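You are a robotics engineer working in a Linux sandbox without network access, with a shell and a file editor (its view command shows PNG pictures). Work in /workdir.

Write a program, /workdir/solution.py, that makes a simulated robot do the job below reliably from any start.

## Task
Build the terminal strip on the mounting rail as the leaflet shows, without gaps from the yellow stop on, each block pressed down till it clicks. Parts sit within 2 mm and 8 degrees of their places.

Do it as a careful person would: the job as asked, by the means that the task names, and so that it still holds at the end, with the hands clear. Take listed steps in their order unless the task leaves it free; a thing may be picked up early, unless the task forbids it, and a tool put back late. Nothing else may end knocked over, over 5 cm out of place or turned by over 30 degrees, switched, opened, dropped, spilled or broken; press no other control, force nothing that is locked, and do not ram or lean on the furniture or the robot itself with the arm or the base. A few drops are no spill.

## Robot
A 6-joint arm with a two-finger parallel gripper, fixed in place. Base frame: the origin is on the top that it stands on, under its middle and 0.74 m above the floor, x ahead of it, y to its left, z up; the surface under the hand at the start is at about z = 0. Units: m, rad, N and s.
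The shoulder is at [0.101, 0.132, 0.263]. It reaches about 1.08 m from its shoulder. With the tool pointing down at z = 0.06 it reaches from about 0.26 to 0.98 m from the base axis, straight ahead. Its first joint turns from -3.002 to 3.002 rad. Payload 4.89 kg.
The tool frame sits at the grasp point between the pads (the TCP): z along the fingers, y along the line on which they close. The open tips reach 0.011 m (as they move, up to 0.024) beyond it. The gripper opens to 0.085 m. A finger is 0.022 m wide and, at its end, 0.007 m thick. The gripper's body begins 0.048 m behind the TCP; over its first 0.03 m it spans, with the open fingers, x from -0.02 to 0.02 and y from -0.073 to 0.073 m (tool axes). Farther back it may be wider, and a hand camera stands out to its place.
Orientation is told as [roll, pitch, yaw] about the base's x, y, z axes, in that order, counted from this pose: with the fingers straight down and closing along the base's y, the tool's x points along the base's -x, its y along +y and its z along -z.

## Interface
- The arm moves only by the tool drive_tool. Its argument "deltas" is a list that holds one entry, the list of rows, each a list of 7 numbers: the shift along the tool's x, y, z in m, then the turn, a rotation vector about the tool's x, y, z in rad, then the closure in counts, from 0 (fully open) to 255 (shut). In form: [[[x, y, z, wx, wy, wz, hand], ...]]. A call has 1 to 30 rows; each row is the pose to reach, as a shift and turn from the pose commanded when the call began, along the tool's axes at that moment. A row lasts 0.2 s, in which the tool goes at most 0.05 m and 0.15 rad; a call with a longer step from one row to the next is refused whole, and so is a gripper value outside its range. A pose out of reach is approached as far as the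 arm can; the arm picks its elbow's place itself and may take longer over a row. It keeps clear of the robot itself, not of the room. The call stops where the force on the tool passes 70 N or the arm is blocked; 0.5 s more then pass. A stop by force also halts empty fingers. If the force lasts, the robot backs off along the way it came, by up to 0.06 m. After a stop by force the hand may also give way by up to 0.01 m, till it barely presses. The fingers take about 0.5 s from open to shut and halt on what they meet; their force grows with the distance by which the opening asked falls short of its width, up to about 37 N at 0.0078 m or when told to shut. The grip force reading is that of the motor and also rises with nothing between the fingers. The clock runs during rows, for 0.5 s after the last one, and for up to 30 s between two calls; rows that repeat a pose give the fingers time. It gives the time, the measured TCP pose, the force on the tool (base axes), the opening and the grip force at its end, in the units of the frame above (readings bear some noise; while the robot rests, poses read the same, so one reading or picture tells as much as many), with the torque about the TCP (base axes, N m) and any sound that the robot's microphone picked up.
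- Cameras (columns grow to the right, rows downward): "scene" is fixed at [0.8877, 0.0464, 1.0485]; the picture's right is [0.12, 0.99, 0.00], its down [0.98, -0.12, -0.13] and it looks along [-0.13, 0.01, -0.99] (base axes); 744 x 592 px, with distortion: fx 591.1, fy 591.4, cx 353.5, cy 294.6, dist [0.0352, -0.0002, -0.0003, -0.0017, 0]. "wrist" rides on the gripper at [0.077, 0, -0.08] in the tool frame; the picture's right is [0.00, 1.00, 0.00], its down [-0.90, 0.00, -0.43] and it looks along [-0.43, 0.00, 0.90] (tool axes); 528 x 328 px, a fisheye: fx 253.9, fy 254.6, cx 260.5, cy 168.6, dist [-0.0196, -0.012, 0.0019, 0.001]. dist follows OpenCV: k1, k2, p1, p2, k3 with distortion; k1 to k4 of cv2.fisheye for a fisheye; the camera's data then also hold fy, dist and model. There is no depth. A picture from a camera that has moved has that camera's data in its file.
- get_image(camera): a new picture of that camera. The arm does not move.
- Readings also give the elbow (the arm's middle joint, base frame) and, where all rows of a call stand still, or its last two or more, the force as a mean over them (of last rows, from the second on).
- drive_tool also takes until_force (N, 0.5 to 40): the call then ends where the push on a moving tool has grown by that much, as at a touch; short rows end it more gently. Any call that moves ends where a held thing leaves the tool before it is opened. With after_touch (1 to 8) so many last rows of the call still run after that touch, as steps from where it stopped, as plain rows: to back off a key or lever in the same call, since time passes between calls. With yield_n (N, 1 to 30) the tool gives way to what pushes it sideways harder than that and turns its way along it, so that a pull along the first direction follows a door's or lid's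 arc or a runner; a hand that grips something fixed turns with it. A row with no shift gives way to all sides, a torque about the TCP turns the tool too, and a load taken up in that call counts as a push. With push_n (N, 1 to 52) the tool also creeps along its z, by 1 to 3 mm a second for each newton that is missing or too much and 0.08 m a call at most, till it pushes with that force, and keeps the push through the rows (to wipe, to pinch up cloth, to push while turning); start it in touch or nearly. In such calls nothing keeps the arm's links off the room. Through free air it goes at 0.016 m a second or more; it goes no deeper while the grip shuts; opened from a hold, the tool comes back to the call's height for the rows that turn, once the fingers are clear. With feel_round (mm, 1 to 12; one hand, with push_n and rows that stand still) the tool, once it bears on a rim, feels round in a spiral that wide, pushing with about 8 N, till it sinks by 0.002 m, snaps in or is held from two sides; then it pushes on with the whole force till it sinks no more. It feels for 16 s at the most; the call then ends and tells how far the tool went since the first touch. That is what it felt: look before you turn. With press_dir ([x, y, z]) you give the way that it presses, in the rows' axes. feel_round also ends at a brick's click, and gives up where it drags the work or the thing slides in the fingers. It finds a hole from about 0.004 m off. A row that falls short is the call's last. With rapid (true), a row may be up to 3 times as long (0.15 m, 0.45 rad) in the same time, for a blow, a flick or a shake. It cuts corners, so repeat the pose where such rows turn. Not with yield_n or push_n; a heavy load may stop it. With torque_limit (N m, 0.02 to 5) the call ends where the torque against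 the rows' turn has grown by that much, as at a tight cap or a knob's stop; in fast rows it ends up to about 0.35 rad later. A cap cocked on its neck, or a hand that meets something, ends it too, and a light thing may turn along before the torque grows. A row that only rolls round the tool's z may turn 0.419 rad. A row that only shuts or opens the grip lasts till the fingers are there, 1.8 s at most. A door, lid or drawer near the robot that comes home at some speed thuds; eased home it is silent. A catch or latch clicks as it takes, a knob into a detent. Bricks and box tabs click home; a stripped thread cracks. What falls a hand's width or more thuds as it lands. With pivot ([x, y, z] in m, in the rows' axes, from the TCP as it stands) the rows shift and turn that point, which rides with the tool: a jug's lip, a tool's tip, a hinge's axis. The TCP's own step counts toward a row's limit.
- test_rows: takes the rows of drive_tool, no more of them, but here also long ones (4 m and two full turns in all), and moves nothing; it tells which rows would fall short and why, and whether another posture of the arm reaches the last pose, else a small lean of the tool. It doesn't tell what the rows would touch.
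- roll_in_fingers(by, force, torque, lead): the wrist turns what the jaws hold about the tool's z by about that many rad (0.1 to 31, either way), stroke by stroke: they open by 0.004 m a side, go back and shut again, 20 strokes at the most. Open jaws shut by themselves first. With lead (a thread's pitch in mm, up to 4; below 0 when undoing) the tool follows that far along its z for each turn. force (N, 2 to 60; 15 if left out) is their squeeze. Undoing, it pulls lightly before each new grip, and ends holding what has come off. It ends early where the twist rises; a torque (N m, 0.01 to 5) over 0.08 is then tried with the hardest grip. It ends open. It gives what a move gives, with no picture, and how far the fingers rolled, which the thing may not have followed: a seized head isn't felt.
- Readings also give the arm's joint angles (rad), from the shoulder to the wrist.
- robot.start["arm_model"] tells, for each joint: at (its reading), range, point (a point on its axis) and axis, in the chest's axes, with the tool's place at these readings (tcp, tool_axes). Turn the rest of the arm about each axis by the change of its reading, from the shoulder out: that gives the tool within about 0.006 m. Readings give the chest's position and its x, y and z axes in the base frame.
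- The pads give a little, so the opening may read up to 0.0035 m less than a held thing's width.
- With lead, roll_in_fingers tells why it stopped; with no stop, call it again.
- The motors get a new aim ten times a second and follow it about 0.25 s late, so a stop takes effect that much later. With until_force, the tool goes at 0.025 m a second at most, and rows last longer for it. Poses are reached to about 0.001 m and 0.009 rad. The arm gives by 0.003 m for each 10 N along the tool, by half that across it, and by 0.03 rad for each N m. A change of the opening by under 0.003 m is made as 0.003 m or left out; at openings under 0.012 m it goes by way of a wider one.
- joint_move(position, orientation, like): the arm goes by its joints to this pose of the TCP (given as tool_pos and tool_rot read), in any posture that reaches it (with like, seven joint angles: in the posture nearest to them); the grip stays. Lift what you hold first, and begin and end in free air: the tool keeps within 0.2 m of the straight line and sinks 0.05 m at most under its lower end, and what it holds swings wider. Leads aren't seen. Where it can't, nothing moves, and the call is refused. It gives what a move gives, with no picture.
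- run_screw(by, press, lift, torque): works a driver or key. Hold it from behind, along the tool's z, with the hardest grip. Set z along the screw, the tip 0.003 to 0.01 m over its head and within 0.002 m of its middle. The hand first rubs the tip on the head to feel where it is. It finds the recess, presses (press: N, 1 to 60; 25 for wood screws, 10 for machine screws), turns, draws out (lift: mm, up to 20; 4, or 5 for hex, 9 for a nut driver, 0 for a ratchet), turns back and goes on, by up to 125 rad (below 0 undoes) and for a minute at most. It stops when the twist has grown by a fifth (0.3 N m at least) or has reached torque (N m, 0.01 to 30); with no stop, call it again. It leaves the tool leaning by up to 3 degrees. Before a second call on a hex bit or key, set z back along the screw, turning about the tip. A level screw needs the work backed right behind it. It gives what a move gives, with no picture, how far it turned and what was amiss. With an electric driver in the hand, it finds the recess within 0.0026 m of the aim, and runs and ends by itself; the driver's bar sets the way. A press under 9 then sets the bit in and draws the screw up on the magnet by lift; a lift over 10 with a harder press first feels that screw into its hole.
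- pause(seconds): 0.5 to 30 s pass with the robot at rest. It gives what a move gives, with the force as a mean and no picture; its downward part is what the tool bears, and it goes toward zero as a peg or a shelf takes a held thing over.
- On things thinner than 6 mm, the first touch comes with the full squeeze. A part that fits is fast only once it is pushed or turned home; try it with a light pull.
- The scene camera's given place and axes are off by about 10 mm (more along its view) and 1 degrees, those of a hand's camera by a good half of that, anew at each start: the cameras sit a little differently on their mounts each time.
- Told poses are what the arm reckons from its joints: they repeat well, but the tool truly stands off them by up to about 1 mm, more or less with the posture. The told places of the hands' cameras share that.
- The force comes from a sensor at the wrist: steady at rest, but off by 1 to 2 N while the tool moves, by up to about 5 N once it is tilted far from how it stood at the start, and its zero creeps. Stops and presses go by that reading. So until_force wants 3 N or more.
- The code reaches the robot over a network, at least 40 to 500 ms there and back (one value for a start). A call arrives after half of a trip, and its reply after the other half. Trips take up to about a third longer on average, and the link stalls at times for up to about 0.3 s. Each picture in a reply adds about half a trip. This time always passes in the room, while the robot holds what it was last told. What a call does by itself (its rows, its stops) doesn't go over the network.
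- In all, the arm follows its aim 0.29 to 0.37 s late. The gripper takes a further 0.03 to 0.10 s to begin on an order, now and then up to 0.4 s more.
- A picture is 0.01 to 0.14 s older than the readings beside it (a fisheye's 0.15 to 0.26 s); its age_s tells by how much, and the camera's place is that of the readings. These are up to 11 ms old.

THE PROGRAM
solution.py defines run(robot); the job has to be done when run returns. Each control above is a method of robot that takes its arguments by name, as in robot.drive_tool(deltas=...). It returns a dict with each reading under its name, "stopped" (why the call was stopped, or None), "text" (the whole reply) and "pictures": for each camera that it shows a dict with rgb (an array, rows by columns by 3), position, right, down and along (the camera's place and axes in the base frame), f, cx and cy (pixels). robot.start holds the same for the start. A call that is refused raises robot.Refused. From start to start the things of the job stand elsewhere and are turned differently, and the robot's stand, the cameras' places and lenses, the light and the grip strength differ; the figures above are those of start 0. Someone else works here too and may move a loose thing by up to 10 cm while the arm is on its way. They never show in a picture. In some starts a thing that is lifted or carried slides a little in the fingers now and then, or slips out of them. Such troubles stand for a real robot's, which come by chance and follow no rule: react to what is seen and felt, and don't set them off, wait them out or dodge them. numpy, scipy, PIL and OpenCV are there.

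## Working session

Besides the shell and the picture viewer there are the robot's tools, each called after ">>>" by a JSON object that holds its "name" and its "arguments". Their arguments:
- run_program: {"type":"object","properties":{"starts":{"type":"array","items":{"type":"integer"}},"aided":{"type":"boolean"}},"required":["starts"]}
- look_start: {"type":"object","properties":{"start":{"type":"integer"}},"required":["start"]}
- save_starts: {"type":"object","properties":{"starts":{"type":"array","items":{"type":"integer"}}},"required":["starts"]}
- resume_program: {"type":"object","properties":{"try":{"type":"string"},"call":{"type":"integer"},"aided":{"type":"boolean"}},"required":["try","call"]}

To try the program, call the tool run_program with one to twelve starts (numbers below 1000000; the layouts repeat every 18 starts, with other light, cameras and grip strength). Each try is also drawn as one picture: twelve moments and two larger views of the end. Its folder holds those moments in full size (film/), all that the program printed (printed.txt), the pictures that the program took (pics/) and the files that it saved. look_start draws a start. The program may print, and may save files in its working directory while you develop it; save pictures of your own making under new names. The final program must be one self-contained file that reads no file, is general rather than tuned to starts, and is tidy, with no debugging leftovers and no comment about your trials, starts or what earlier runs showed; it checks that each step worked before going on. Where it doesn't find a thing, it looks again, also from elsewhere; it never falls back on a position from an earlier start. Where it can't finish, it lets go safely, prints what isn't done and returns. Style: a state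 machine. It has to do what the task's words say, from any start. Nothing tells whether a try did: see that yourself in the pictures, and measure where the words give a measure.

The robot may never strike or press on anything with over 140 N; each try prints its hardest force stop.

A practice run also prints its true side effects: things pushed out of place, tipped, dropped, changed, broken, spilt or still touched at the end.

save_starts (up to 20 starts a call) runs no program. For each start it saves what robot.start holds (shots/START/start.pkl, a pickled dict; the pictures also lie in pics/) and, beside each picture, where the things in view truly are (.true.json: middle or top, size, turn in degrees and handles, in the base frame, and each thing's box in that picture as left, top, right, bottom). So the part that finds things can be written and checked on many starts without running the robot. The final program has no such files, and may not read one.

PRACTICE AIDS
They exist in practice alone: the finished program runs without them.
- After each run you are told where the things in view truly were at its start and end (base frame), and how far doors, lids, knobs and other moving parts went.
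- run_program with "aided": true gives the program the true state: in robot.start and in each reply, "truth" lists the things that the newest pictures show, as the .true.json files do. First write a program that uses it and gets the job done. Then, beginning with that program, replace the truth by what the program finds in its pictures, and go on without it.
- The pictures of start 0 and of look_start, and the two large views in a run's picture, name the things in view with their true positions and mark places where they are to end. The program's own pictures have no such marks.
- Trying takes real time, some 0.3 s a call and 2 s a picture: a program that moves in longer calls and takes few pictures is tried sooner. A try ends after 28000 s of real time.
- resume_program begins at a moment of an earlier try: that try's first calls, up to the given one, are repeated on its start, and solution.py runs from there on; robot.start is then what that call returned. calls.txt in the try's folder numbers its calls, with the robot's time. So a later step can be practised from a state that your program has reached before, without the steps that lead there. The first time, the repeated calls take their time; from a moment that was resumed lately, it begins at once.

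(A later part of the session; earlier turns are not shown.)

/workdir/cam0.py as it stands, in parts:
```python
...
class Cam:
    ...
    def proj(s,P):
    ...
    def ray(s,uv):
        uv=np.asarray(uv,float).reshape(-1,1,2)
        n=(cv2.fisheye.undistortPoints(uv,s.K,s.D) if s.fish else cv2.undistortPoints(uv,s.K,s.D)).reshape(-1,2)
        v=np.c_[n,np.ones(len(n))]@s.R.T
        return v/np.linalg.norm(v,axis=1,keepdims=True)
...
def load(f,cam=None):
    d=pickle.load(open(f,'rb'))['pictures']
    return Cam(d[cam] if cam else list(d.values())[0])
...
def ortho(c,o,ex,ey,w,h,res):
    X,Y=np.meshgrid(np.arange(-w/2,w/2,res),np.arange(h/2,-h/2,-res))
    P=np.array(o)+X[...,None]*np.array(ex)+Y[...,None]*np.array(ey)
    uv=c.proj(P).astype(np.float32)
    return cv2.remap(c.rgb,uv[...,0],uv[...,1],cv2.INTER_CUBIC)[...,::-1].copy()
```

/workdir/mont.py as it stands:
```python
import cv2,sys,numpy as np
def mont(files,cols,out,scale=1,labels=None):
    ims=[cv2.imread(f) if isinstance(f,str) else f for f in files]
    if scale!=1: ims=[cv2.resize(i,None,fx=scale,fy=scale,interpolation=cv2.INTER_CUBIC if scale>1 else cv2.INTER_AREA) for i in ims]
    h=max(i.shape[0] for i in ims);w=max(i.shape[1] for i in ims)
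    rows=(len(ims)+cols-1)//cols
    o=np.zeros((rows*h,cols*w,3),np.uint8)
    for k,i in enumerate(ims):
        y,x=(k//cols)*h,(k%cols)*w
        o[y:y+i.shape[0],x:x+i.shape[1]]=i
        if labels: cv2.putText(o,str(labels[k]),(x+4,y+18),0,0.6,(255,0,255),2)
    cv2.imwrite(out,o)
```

View /workdir/v/a.png

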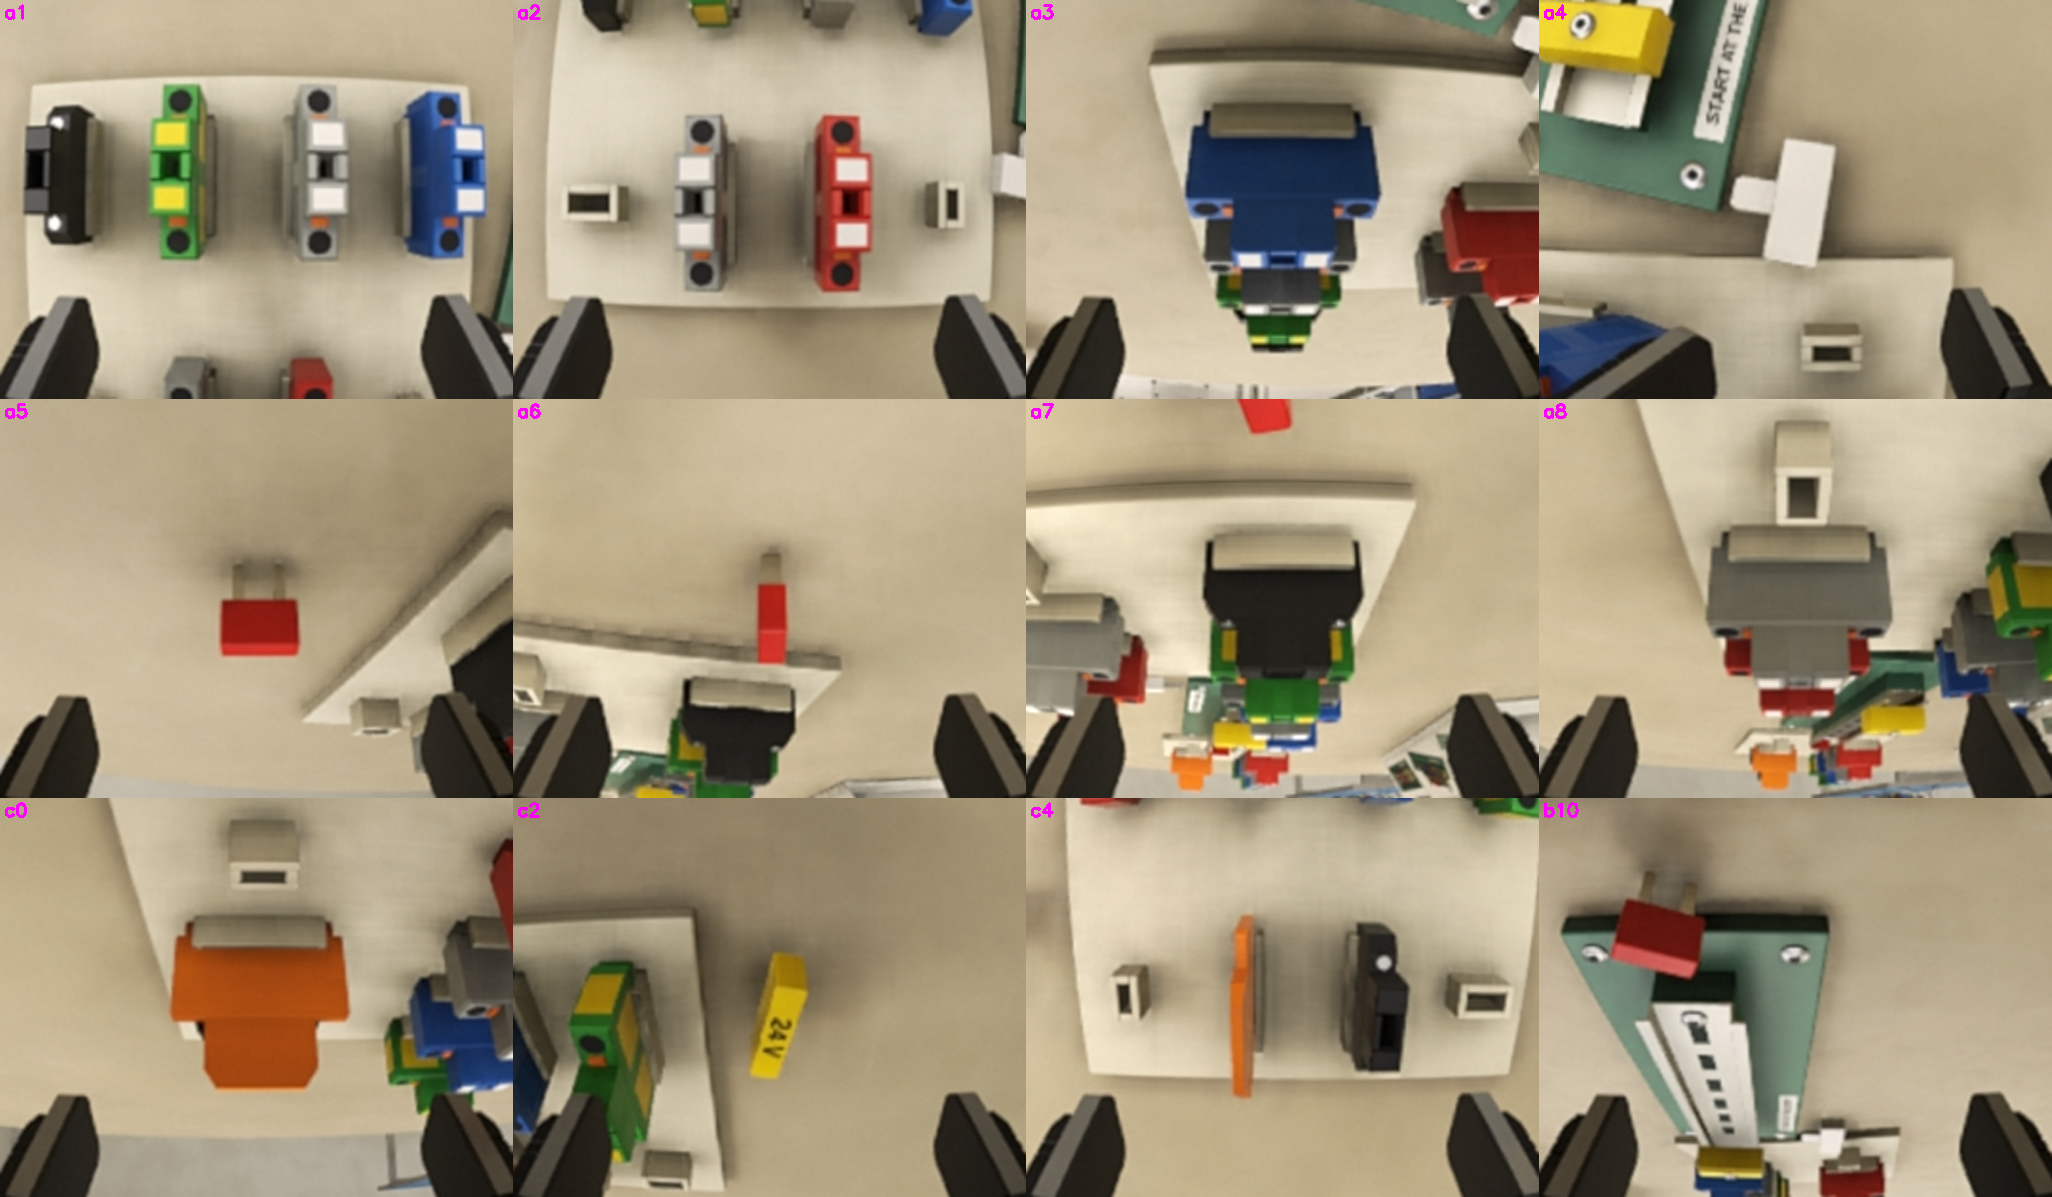

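```bash
cd /workdir; python3 -c "
from cam0 import *
from mont import *
ang=np.radians(47);ex=np.array([np.cos(ang),np.sin(ang),0]);ey=np.array([-ex[1],ex[0],0])
ims=[]
for n in ['b0','b5']:
    c=load(f'runs/005_start0/{n}.pkl')
    ims.append(ortho(c,[0.715,0.085,0.008],ex,ey,0.28,0.11,0.00025))
c=load(f'runs/005_start0/b2.pkl'); ims.append(cv2.resize(c.rgb[90:230,80:440,::-1],None,fx=3.1,fy=3.1,interpolation=cv2.INTER_CUBIC))
mont(ims,1,'v/a.png')
# a few triangulations
"
```

```text
(no output)
```

View /workdir/v/a.png

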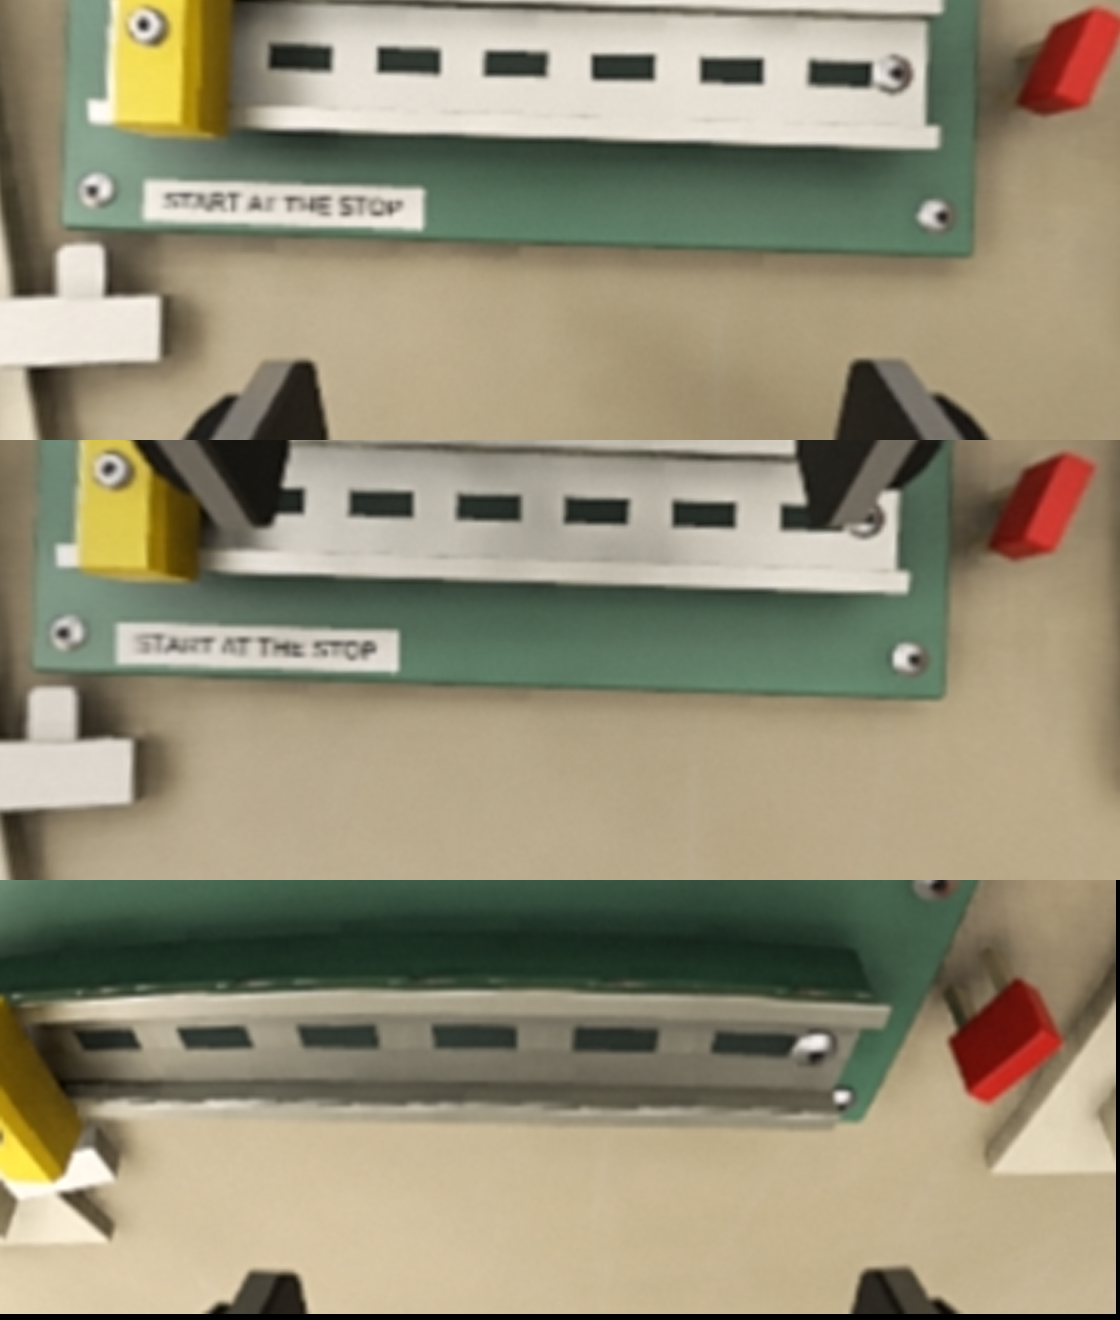

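```bash
mkdir -p /workdir/src /workdir/dev; cd /workdir; cat > src/10_geom.py <<'E'
# ---------------------------------------------------------------- geometry

MM = 1e-3
UP = np.array([0.0, 0.0, 1.0])
TOOL_DOWN = np.diag([-1.0, 1.0, -1.0])


def pose(rot=None, at=(0.0, 0.0, 0.0)):
    T = np.eye(4)
    if rot is not None:
        T[:3, :3] = rot
    T[:3, 3] = at
    return T


def shift(x=0.0, y=0.0, z=0.0):
    return pose(None, (x, y, z))


def turn(x=0.0, y=0.0, z=0.0):
    """The pose that turns by this rotation vector."""
    return pose(cv2.Rodrigues(np.array([x, y, z], float))[0])


def inv(T):
    return pose(T[:3, :3].T, -T[:3, :3].T @ T[:3, 3])


def carry(T, points):
    return np.asarray(points, float) @ T[:3, :3].T + T[:3, 3]


def rotvec(rot):
    return Rotation.from_matrix(rot[:3, :3]).as_rotvec()


def unit(v):
    return v / (np.linalg.norm(v, axis=-1, keepdims=True) + 1e-12)


def heading(T):
    return math.atan2(T[1, 0], T[0, 0])


def wrap(angle):
    return (angle + math.pi) % (2 * math.pi) - math.pi


def moved(T, by):
    """T shifted in the base frame."""
    return pose(T[:3, :3], T[:3, 3] + by)


def nudged(T, twist):
    """T shifted and turned about its own origin, both along the base's axes."""
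    return pose(turn(*twist[3:])[:3, :3] @ T[:3, :3], T[:3, 3] + twist[:3])


def between(A, B, share):
    rot = A[:3, :3] @ turn(*(share * rotvec(inv(A) @ B)))[:3, :3]
    return pose(rot, A[:3, 3] + share * (B[:3, 3] - A[:3, 3]))


def apart(A, B):
    """Distance and angle between two poses."""
    return np.linalg.norm(A[:3, 3] - B[:3, 3]), np.linalg.norm(rotvec(inv(A) @ B))


Piece = namedtuple("Piece", "corners planes edges paint")


def prism(axis, low, high, outline, paint):
    """A convex outline (mm, over the other two axes) drawn out along an axis."""
    n = len(outline)
    others = [a for a in range(3) if a != axis]
    corners = np.zeros((2 * n, 3))
    corners[:, others] = np.tile(outline, (2, 1))
    corners[:, axis] = [low] * n + [high] * n
    corners *= MM
    along = np.eye(3)[axis]
    middle = corners.mean(0)
    planes = []
    faces = [(-along, 0), (along, n)]
    faces += [(unit(np.cross(corners[(i + 1) % n] - corners[i], along)), i) for i in range(n)]
    for normal, i in faces:
        normal = normal if normal @ (corners[i] - middle) > 0 else -normal
        planes.append([*normal, normal @ corners[i]])
    edges = [e for i in range(n) for e in ((i, (i + 1) % n), (n + i, n + (i + 1) % n), (i, n + i))]
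    return Piece(corners, np.array(planes), edges, paint)


def box(xs, ys, zs, paint):
    """A box in mm; a single number stands for plus and minus that much."""
    (x0, x1), (y0, y1), (z0, z1) = (sorted(s) if np.ndim(s) else (-s, s) for s in (xs, ys, zs))
    return prism(2, z0, z1, [(x0, y0), (x1, y0), (x1, y1), (x0, y1)], paint)


def slab(half_x, side, paint):
    """A plate across x whose outline is this (y, z) side and its mirror image."""
    return prism(0, -half_x, half_x, side + [(-y, z) for y, z in side[::-1]], paint)


def disc(x, y, z, radius, paint):
    ring = [(x + radius * math.cos(a), y + radius * math.sin(a)) for a in np.arange(8) * math.pi / 4]
    return prism(2, z - 0.5, z + 0.1, ring, paint)


class Shape:
    """A rigid thing made of convex pieces, with points spread along their edges."""

    SIDES = 10

    def __init__(self, pieces, spacing=1.5 * MM, counts=None):
        self.pieces = pieces
        self.planes = np.zeros((len(pieces), self.SIDES, 4))
        self.planes[..., 3] = 1.0
        for row, piece in zip(self.planes, pieces):
            row[:len(piece.planes)] = piece.planes
        self.colours = np.array([PAINTS[p.paint] for p in pieces], float)
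        self.lows = np.array([p.corners.min(0) for p in pieces])
        self.highs = np.array([p.corners.max(0) for p in pieces])
        self.low, self.high = self.lows.min(0), self.highs.max(0)
        self.middle = (self.low + self.high) / 2
        self.radius = np.linalg.norm(self.high - self.middle)
        self.corners = np.vstack([p.corners for p in pieces])
        ends = [(p.corners[i], p.corners[j]) for p in pieces for i, j in p.edges]
        self.counts = counts or [int(np.linalg.norm(b - a) / spacing) for a, b in ends]
        self.points = np.vstack([a + np.outer((np.arange(n) + 1) / (n + 1), b - a)
                                 for (a, b), n in zip(ends, self.counts)])
        self.tangents = np.repeat([unit(b - a) for a, b in ends], self.counts, 0)
        self.edge_of = np.repeat(np.arange(len(ends)), self.counts)

    def cast(self, eye, rays):
        """Distance, piece and face at which each ray first meets the shape."""
        far = np.full(len(rays), np.inf)
        piece = np.zeros(len(rays), int)
        face = np.zeros(len(rays), int)
        to_middles = (self.lows + self.highs) / 2 - eye
        radii = np.linalg.norm(self.highs - self.lows, axis=1) / 2
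        near = (rays @ to_middles.T) ** 2 > (to_middles ** 2).sum(1) - radii ** 2
        for k in np.flatnonzero(near.any(0)):
            rows = np.flatnonzero(near[:, k])
            planes = self.pieces[k].planes
            slope = rays[rows] @ planes[:, :3].T
            slope[np.abs(slope) < 1e-12] = 1e-12
            t = (planes[:, 3] - planes[:, :3] @ eye) / slope
            entries = np.where(slope < 0, t, -np.inf)
            entry = entries.max(1)
            hit = (entry < np.where(slope > 0, t, np.inf).min(1)) & (entry > 0) & (entry < far[rows] - 1e-7)
            rows = rows[hit]
            far[rows], piece[rows], face[rows] = entry[hit], k, entries[hit].argmax(1)
        return far, piece, face


class Thing:
    def __init__(self, kind, shape, T):
        self.kind, self.shape, self.T = kind, shape, T

    @property
    def middle(self):
        return carry(self.T, self.shape.middle)


Hits = namedtuple("Hits", "far thing piece normal colour")


def cast(things, eye, rays):
    """What each ray from the eye meets first; thing -1 is the table."""
    n = len(rays)
    far = np.where(rays[:, 2] < -1e-6, (eye[2] + 0.003) / np.maximum(-rays[:, 2], 1e-6), 10.0)
    hits = Hits(far, np.full(n, -1), np.zeros(n, int), np.tile(UP, (n, 1)),
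                np.tile(np.array(PAINTS["table"], float), (n, 1)))
    for k, thing in enumerate(things):
        to = thing.middle - eye
        rows = np.flatnonzero((rays @ to) ** 2 > to @ to - thing.shape.radius ** 2)
        if len(rows):
            rot = thing.T[:3, :3]
            t, piece, face = thing.shape.cast((eye - thing.T[:3, 3]) @ rot, rays[rows] @ rot)
            first = t < far[rows]
            rows, piece = rows[first], piece[first]
            far[rows], hits.thing[rows], hits.piece[rows] = t[first], k, piece
            hits.normal[rows] = thing.shape.planes[piece, face[first], :3] @ rot.T
            hits.colour[rows] = thing.shape.colours[piece]
    return hits


def shaded(hits):
    """The colours to expect at these hits under light from above."""
    return hits.colour * (0.66 + 0.34 * hits.normal[:, 2:])


E
cat > src/00_head.py <<'E'
import itertools
import math
from collections import namedtuple

import cv2
import numpy as np
from scipy.spatial.transform import Rotation

E
cat > dev/meas.py <<'E'
import sys,pickle,numpy as np,cv2
sys.path.insert(0,'/workdir')
exec(open('/workdir/src/00_head.py').read())
PAINTS=dict(table=(200,184,152),board=(88,135,108),riser=(45,80,60),steel=(215,212,203),slot=(45,55,45),yellow=(235,205,40),label=(228,222,210),tray=(222,213,190),
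 grey=(150,148,145),red=(210,50,42),blue=(50,95,180),green=(70,160,55),black=(50,48,48),orange=(235,125,40),white=(238,232,226),hole=(30,28,28),pin=(170,160,130),hand=(35,33,28))
exec(open('/workdir/src/10_geom.py').read())
from cam0 import Cam,load
def camat(c,he):
    # he: correction in camera frame
    import copy; d=copy.copy(c); d.c=c.c+c.R@he[:3]; d.R=c.R@turn(*he[3:])[:3,:3]; return d
FING=np.zeros((328,528),np.uint8)
for s in (0,1):
    p=np.array([(20,328),(60,262),(115,262),(152,205),(190,205),(192,255),(175,328)]); 
    if s: p=np.array([(513,328),(473,262),(418,262),(381,205),(343,205),(341,255),(358,328)])
    cv2.fillPoly(FING,[p],1)
yy,xx=np.mgrid[:328,:528]; FING[np.hypot(xx-260.5,yy-168.6)>235]=1; FING[:6]=1;FING[-6:]=1
def samples(c,things,k,gap=2.0):
    th=things[k]; P=carry(th.T,th.shape.points); t=th.shape.tangents@th.T[:3,:3].T
    uv=c.proj(P); d=c.proj(P+t*1e-4)-uv; ln=np.linalg.norm(d,axis=1); d=unit(d); n=np.c_[-d[:,1],d[:,0]]
    ok=(uv[:,0]>0)&(uv[:,0]<527)&(uv[:,1]>0)&(uv[:,1]<327)&(ln>0.04)
    ok[ok]=FING[uv[ok,1].astype(int),uv[ok,0].astype(int)]==0
    i=np.flatnonzero(ok)
    if len(i)==0: return i,uv[i],n[i],np.zeros((0,3))
    dist=np.linalg.norm(P[i]-c.c,axis=1)
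    hs=[cast(things,c.c,c.ray(uv[i]+n[i]*o)) for o in (-gap,-0.15,0.15,gap)]
    col=[shaded(h) for h in hs]
    vis=(np.minimum(abs(hs[1].far-dist),abs(hs[2].far-dist))<0.0007)&(np.minimum(hs[1].far,hs[2].far)>dist-0.0007)
    step=col[2]-col[1]; mag=np.linalg.norm(step,axis=1)
    clean=(np.linalg.norm(col[0]-col[1],axis=1)+np.linalg.norm(col[3]-col[2],axis=1))<0.35*mag
    g=vis&clean&(mag>25)
    return i[g],uv[i[g]],n[i[g]],step[g]
def measure(c,uv,n,step,rng):
    img=c.rgb.astype(np.float32); o=np.arange(-rng-1.5,rng+1.51,0.5); t=np.c_[n[:,1],-n[:,0]]
    prof=0
    for s in (-1,0,1):
        q=(uv[:,None]+n[:,None]*o[None,:,None]+s*t[:,None]).astype(np.float32)
        prof=prof+cv2.remap(img,q[...,0],q[...,1],cv2.INTER_CUBIC)/3
    g=np.einsum('nkc,nc->nk',prof[:,3:]-prof[:,:-3],unit(step)); oo=(o[3:]+o[:-3])/2
    w=g[:,1:-1]*np.exp(-0.5*(oo[1:-1]/rng)**2)*((g[:,1:-1]>=g[:,2:])&(g[:,1:-1]>=g[:,:-2])); j=w.argmax(1)+1; r=np.arange(len(j))
    a,b,cc=g[r,j-1],g[r,j],g[r,j+1]
    off=oo[j]+0.25*(a-cc)/np.minimum(a-2*b+cc,-1e-6)
    return off,(w.max(1)>0)*b
def fit(cams,build,par,free,rngs,verbose=True,prior={}):
    par=dict(par)
    he=lambda p:np.array([p['hx']*MM,p['hy']*MM,p['hz']*MM,*np.radians([p['ha'],p['hb'],p['hc']])])
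    for rng in rngs:
        things=build(par,None); counts=[t.shape.counts for t in things]; obs=[]
        for c0 in cams:
            c=camat(c0,he(par))
            for k in range(len(things)):
                i,uv,n,step=samples(c,things,k)
                if len(i)==0: continue
                off,b=measure(c,uv,n,step,rng); g=b>8
                obs.append((c0,k,i[g],uv[g]+n[g]*off[g,None],n[g],np.minimum(b[g]/30,1),np.sign(step[g].sum(1))))
        def res(p):
            th=build(p,counts)
            return np.concatenate([((camat(c0,he(p)).proj(carry(th[k].T,th[k].shape.points[i]))-q)*n).sum(1)-p['bias']*sg for c0,k,i,q,n,w,sg in obs])
        W=np.concatenate([o[5] for o in obs]); r=res(par)
        J=np.stack([(res({**par,f:par[f]+0.01})-r)/0.01 for f in free],1); dx=np.zeros(len(free))
        for it in range(12):
            e=r+J@dx; s=max(0.3,rng*0.5*0.75**it); w=W/(1+(e/s)**2)
            H=J.T@(J*w[:,None])+0.3*np.eye(len(free)); dx=-np.linalg.solve(H,J.T@(w*r))
        for f,d in zip(free,dx): par[f]+=d
        if verbose: print('rng',rng,'n',len(r),'med',np.median(abs(e)).round(3))
    sd=np.sqrt(np.diag(np.linalg.inv(H)))*0.3
    print(' '.join(f'{f}={par[f]:.2f}'+('?' if s>0.15 else '') for f,s in zip(free,sd)))
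    return par,he(par)
def draw(c,things,sc=2,crop=None):
    im=cv2.resize(c.rgb[...,::-1],None,fx=sc,fy=sc,interpolation=cv2.INTER_CUBIC)
    for k in range(len(things)):
        i,uv,n,step=samples(c,things,k,0.2)
        for p in uv: im[int(round((p[1]+.5)*sc-.5))%im.shape[0],int(round((p[0]+.5)*sc-.5))%im.shape[1]]=(255,0,255)
    if crop: im=im[crop[1]*sc:crop[3]*sc,crop[0]*sc:crop[2]*sc]
    return im
E
cat > dev/m_board.py <<'E'
from meas import *
from mont import mont
def board(p,counts):
    ps=[box(p['L'],p['W'],(0,p['H']),'board'),box(p['rl'],p['rw'],(p['H'],p['rz']),'riser'),box(p['fl'],p['fw'],(p['rz'],p['fz']),'steel')]
    for s in (1,-1):
        ps+=[box(p['fl'],(s*p['wi'],s*p['fw']),(p['fz'],p['tz']-1.5),'steel'),box(p['fl'],(s*p['wi'],s*p['to']),(p['tz']-1.5,p['tz']),'steel')]
    for i in range(6): ps.append(box((p['s0']+i*p['sp']-p['sl'],p['s0']+i*p['sp']+p['sl']-(3 if i==5 else 0)),p['sw'],(p['fz'],p['fz']+0.1),'slot'))
    ps.append(prism(1,-p['yw'],p['yw'],[(p['y0'],p['yb']),(p['y1'],p['yb']),(p['y1'],p['yc']),(p['y2'],p['yt']),(p['y0'],p['yt'])],'yellow'))
    ps.append(box((p['l0'],p['l1']),(p['l2'],p['l3']),(p['H'],p['H']+0.2),'label'))
    return [Thing('board',Shape(ps,0.003,counts and counts[0]),shift(p['x']*MM,p['y']*MM,p['z']*MM)@turn(0,0,np.radians(p['a'])))]
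par=dict(hx=0,hy=0,hz=0,ha=0,hb=0,hc=0,bias=0,x=681,y=101,z=0,a=45.3,L=114,W=42,H=8,rl=94,rw=13,rz=20,fl=94,fw=13.5,fz=21.5,wi=12.5,tz=27.5,to=17.5,s0=-46,sp=25,sl=7,sw=3,yw=19.5,y0=-79,y1=-63,y2=-66,yb=27,yc=40,yt=44,l0=-93,l1=-23,l2=-40,l3=-30)
cams=[load(f'/workdir/runs/005_start0/b{k}.pkl') for k in range(11)]+[load(f'/workdir/runs/003_start0/{k}.pkl') for k in ['rail_a','rail_b','rail_c','leaf0']]
HE='hx hy hz ha hb hc'.split()
if __name__=='__main__':
    par,he=fit(cams,board,par,HE+['x','y','a'],[12,10,8,6])
    par,he=fit(cams,board,par,[k for k in par if k not in('H','bias')],[6,5,4,3,3,2])
    par,he=fit(cams,board,par,[k for k in par if k not in('H',)],[2,2])
    pickle.dump(par,open('/workdir/dev/board.pkl','wb'))
    mont([draw(camat(cams[k],he),board(par,None),2,(60,10,460,260)) for k in (1,2,9,10)],2,'/workdir/v/a.png')
E
cd dev; time python3 m_board.py
```

```text
rng 12 n 8773 med 0.652
rng 10 n 8936 med 0.564
rng 8 n 8916 med 0.52
rng 6 n 8813 med 0.494
hx=-2.68 hy=0.92 hz=-0.98 ha=0.15 hb=-0.13 hc=0.01 x=679.60 y=99.71 a=45.12
rng 6 n 8798 med 0.264
rng 5 n 7877 med 0.252
rng 4 n 9203 med 0.223
rng 3 n 6577 med 0.282
rng 3 n 5938 med 0.289
rng 2 n 5042 med 0.274
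hx=-2.67 hy=1.02 hz=-0.18 ha=0.18 hb=-0.14 hc=-0.04 x=679.92 y=99.48 z=0.15 a=45.29 L=114.48 W=41.75 rl=94.50 rw=13.15 rz=24.58? fl=94.85 fw=7.91 fz=16.59? wi=11.97 tz=27.40 to=17.61 s0=-49.93? sp=24.93? sl=7.31? sw=2.91? yw=19.91 y0=-79.69? y1=-63.37 y2=-65.11? yb=27.36 yc=44.43? yt=43.07? l0=-93.23 l1=-22.91 l2=-38.99 l3=-28.58
rng 2 n 5043 med 0.272
rng 2 n 5054 med 0.276
hx=-2.58 hy=0.97 hz=-0.37 ha=0.16 hb=-0.17 hc=0.01 bias=0.20 x=679.92 y=99.51 z=0.34 a=45.24 L=114.63 W=41.87 rl=94.62 rw=13.53 rz=23.28 fl=94.77 fw=8.18 fz=16.59? wi=12.01 tz=27.21 to=17.51 s0=-49.93? sp=24.93? sl=7.31? sw=2.91? yw=20.08 y0=-79.83? y1=-63.37 y2=-65.11? yb=27.40 yc=44.43? yt=43.07? l0=-93.00 l1=-23.05 l2=-38.85 l3=-28.74
real	0m5.024s
user	0m5.751s
sys	0m0.196s
```

View /workdir/v/a.png

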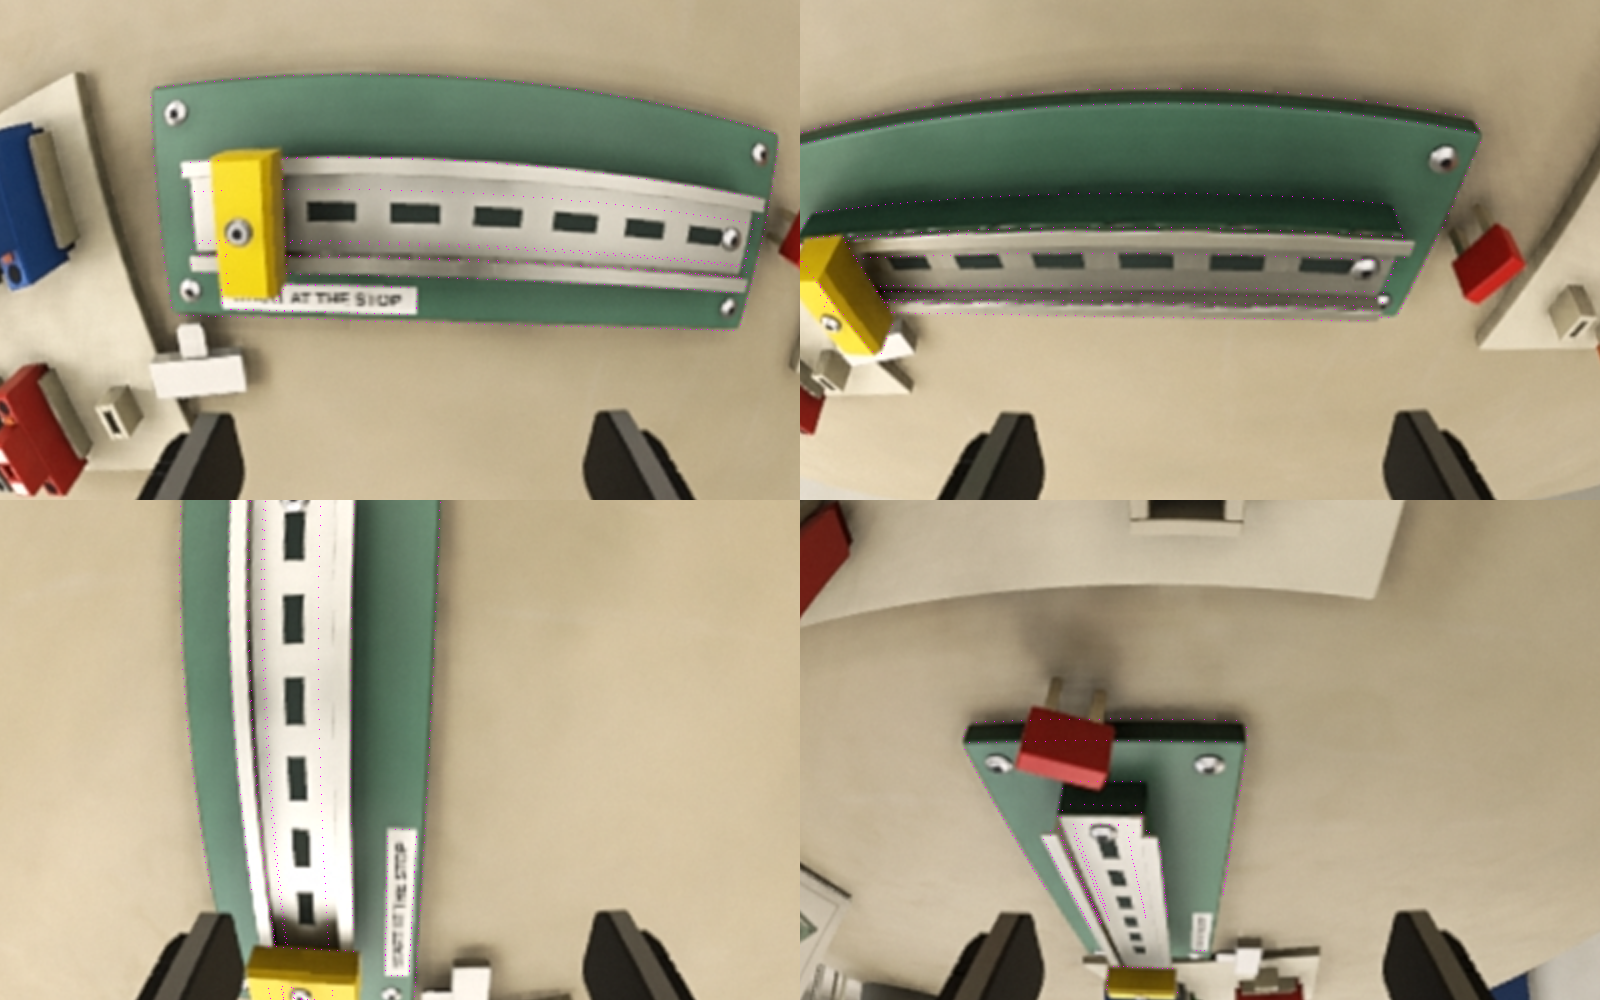

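```bash
cd /workdir/dev; cat > m_board2.py <<'E'
from m_board import *
par=pickle.load(open('board.pkl','rb'))
def b2(p,c): return board({**p,'rz':p['fz']-1.5,'fw':13.5,'rw':13.5,'wi':12},c)
par.update(fz=21,s0=-49.5,sp=25,sl=7.5,sw=3,yt=42,yc=39,y2=-66,y0=-80)
fr=[k for k in par if k not in('H','rz','fw','rw','wi')]
par,he=fit(cams,b2,par,fr,[4,4,3,3,2,2],False)
pickle.dump(par,open('/workdir/dev/board2.pkl','wb'))
for k,c in enumerate(cams):
    print(k,end=' '); fit([c],b2,par,['x','y','z','a'],[2,2],False)
mont([draw(camat(cams[k],he),b2(par,None),4,cr) for k,cr in ((1,(130,60,280,190)),(2,(40,100,190,230)),(9,(130,200,280,328)),(4,(160,0,310,130)))],4,'/workdir/v/a.png')
E
python3 m_board2.py
```

```text
hx=-2.65 hy=1.17 hz=0.29 ha=0.23 hb=-0.14 hc=0.01 bias=0.12 x=679.96 y=99.56 z=0.34 a=45.24 L=114.21 W=41.62 rl=94.18 fl=94.26 fz=21.35 tz=27.39 to=17.34 s0=-49.67 sp=24.81 sl=7.34 sw=2.97 yw=19.17 y0=-78.47 y1=-62.92 y2=-64.98 yb=25.88 yc=40.62 yt=43.43 l0=-92.72 l1=-22.93 l2=-38.89 l3=-28.72
0 x=680.17 y=99.53 z=0.56 a=45.20
1 x=679.55 y=99.51 z=0.69 a=45.25
2 x=680.21 y=99.58 z=0.27 a=45.32
3 x=679.92 y=99.53 z=0.53 a=45.21
4 x=679.99 y=99.49 z=0.40 a=45.12
5 x=679.91 y=99.49 z=0.65 a=45.16
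6 x=679.83 y=99.87 z=-0.01 a=45.24
7 x=679.10 y=99.92 z=-0.28 a=45.28
8 x=679.94 y=99.57 z=0.40 a=45.20
9 x=680.36 y=99.58 z=0.85 a=45.16
10 x=679.44 y=99.45 z=0.36 a=45.08
11 x=680.15 y=99.79 z=0.63 a=45.21
12 x=679.91 y=99.65 z=0.51 a=45.23
13 x=680.04 y=99.42 z=0.22 a=45.19
14 x=680.63 y=100.10 z=1.16 a=45.30
```

View /workdir/v/a.png

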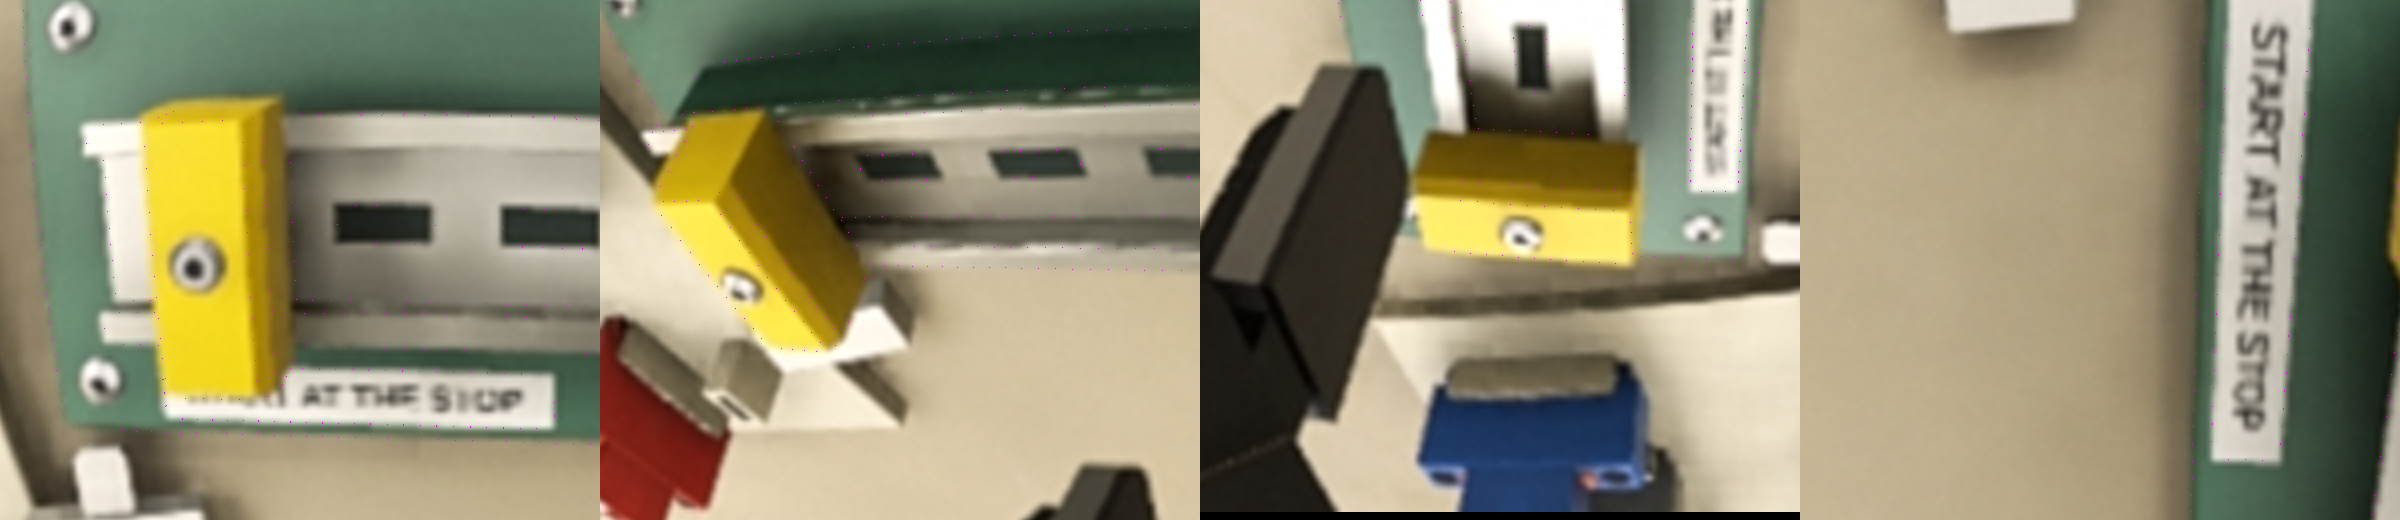

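```bash
cd /workdir/dev; cat > m_tray.py <<'E'
from m_board import *
bp=pickle.load(open('board2.pkl','rb'))
def b2(p,c): return board({**p,'rz':p['fz']-1.5,'fw':13.5,'rw':13.5,'wi':12},c)
bp.update(L=115,W=42,rl=95,fl=95,to=17.5,s0=-50,sp=25,sl=7.5,sw=3)
bp,he=fit(cams,b2,bp,HE+'bias x y z a fz tz yw y0 y1 y2 yb yc yt l0 l1 l2 l3'.split(),[3,2,2],False)
pickle.dump(bp,open('/workdir/dev/board3.pkl','wb'))
def terminal(p,col):
    ps=[slab(p['tx'],[(p['tf'],0),(p['ty'],p['tfz']),(p['ty'],p['ts'])],col)]
    for s in (1,-1):
        ps.append(box(p['tx'],(s*p['th'],s*p['tw']),(p['ts'],49),col))
        ps.append(box(p['lx'],(s*p['l0'],s*p['l1']),(49,49.1),'yellow' if col=='green' else 'white'))
        ps.append(disc(0,s*p['dy'],p['ts'],p['dr'],'hole'))
        if col=='green': ps.append(box(p['tx']+0.1,(s*p['g0'],s*p['g1']),(p['g2'],p['g3']),'yellow'))
    ps.append(box(p['tx'],p['th'],(p['ts'],p['hz2']),col))
    ps.append(box(p['hx2'],p['hy2'],(p['hz2'],p['hz2']+.1),'hole'))
    return ps
def endstop(p):
    return [slab(p['ex'],[(p['ef'],0),(p['ey'],p['efz']),(p['ey'],p['es']),(p['ey2'],p['es2'])],'black'),box(p['ex'],p['ew'],(p['es2'],44),'black')]
def part(p):
    return [slab(p['px'],[(p['pf'],0),(p['py'],p['pfz']),(p['py'],p['ps'])],'orange'),slab(p['px'],[(p['pw'],p['ps']),(p['pw'],p['pc']),(p['pw2'],58)],'orange')]
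def tray(p,side):
    ps=[box(p['TL'],p['TW'],(0,8),'tray')]
    ths={'A':[(-66,48,5),(-22,48,6),(22,48,6),(66,48,6),(-22,-48,6),(22,-48,6)],'B':[(-66,48,6),(-22,48,6),(22,48,6),(66,48,6),(-22,-48,2),(22,-48,5)]}[side]
    for x,y,h in ths:
        for s in (1,-1): ps.append(box((x+s*(h+.4),x+s*(h+p['rt'])),(y-p['rl'],y+p['rl']),(8,p['rh']),'tray'))
    s=1 if side=='A' else -1
    for x,n in ((s*66,'j'),(-s*66,'m')):
        ps.append(box((x-p[n+'x'],x+p[n+'x']),(-48-p[n+'y'],-48+p[n+'y']),(8,p[n+'z']),'tray'))
        ps.append(box((x-p[n+'a'],x+p[n+'a']),(-48-p[n+'b'],-48+p[n+'b']),(p[n+'z'],p[n+'z']+.1),'hole'))
    return ps
def trays(p,counts):
    out=[]
    for side,items in (('A',[(-66,48,'e'),(-22,48,'green'),(22,48,'grey'),(-22,-48,'grey'),(22,-48,'red')]),('B',[(-66,48,'red'),(-22,48,'grey'),(22,48,'blue'),(66,48,'green'),(-22,-48,'p'),(22,-48,'e')])):
        T=shift(p[side+'x']*MM,p[side+'y']*MM,p[side+'z']*MM)@turn(0,0,np.radians(p[side+'a']))
        out.append((tray(p,side),T))
        for x,y,k in items: out.append((endstop(p) if k=='e' else part(p) if k=='p' else terminal(p,k),T@shift(x*MM,y*MM,0.008)))
    return [Thing('',Shape(ps,0.003,counts and counts[i]),T) for i,(ps,T) in enumerate(out)]
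par={k:bp[k] for k in HE+['bias']}
par.update(Ax=559,Ay=-93.5,Az=0,Aa=56.6,Bx=845.2,By=297,Bz=0,Ba=44.7,TL=86,TW=82,rt=3,rl=22,rh=18,jx=4.5,jy=9.5,jz=20,ja=2,jb=7,mx=9.5,my=6,mz=20,ma=7,mb=3,
 tx=6,tf=25,tfz=4,ty=28,ts=34,th=5,tw=15,lx=4.5,l0=6,l1=14,dy=22.5,dr=4,g0=8,g1=26,g2=12,g3=28,hz2=46,hx2=2,hy2=3,ex=5,ef=23,ey=25,efz=4,es=26,ey2=20,es2=32,ew=13,px=2,pf=25,py=28,pfz=4,ps=34,pw=17,pc=52,pw2=13)
cams=[load(f'/workdir/runs/005_start0/{k}.pkl') for k in 'a0 a1 a2 a7 a8 a9 a10 c0 c1 c3 c4 c5'.split()]+[load(f'/workdir/runs/003_start0/{k}.pkl') for k in ['trayA_a','trayA_b','trayB_a','trayB_b']]
P='Ax Ay Az Aa Bx By Bz Ba'.split()
par,he=fit(cams,trays,par,P+['TL','TW'],[6,5,4],False)
fr=[k for k in par if k not in HE+['bias']]
par,he=fit(cams,trays,par,fr,[5,4,3,2,2],False)
pickle.dump(par,open('/workdir/dev/tray.pkl','wb'))
def dr(c,cr):
    im=draw(camat(c,he),trays(par,None),4,cr); return im
mont([dr(cams[k],cr) for k,cr in ((2,(140,100,290,230)),(3,(190,110,340,240)),(4,(190,60,340,240)),(7,(190,60,340,240)))],4,'/workdir/v/a.png')
E
time python3 m_tray.py
```

```text
hx=-2.59 hy=0.84 hz=-0.81 ha=0.12 hb=-0.17 hc=0.04 bias=0.15 x=679.73 y=99.65 z=0.25 a=45.22 fz=21.40 tz=27.42 yw=19.31 y0=-78.99 y1=-63.32 y2=-65.44 yb=25.51 yc=40.91 yt=43.61 l0=-93.30 l1=-23.07 l2=-39.12 l3=-28.92
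Ax=559.88 Ay=-93.08 Az=-0.21 Aa=56.82 Bx=845.55 By=298.00 Bz=0.38 Ba=44.67 TL=91.48 TW=87.48
Ax=559.84 Ay=-93.07 Az=-0.23 Aa=56.79 Bx=845.59 By=298.01 Bz=0.32 Ba=44.70 TL=91.49 TW=87.49 rt=3.32 rl=21.89 rh=19.39 jx=5.22 jy=8.43 jz=24.29 ja=2.38 jb=5.63 mx=11.10 my=6.52 mz=24.33 ma=8.33 mb=3.57 tx=5.69 tf=23.54? tfz=5.91 ty=27.93 ts=33.42 th=3.48? tw=14.20 lx=4.32 l0=5.82 l1=12.20 dy=22.20 dr=3.98 g0=3.93 g1=23.04 g2=10.59? g3=27.36 hz2=49.83 hx2=3.02 hy2=4.25 ex=4.59 ef=24.45? ey=25.17 efz=0.77 es=19.94? ey2=20.39? es2=27.95 ew=13.97 px=1.78 pf=23.55? py=28.04 pfz=6.89? ps=36.23 pw=17.09 pc=52.97? pw2=12.80
real	0m20.502s
user	0m21.351s
sys	0m0.131s
```

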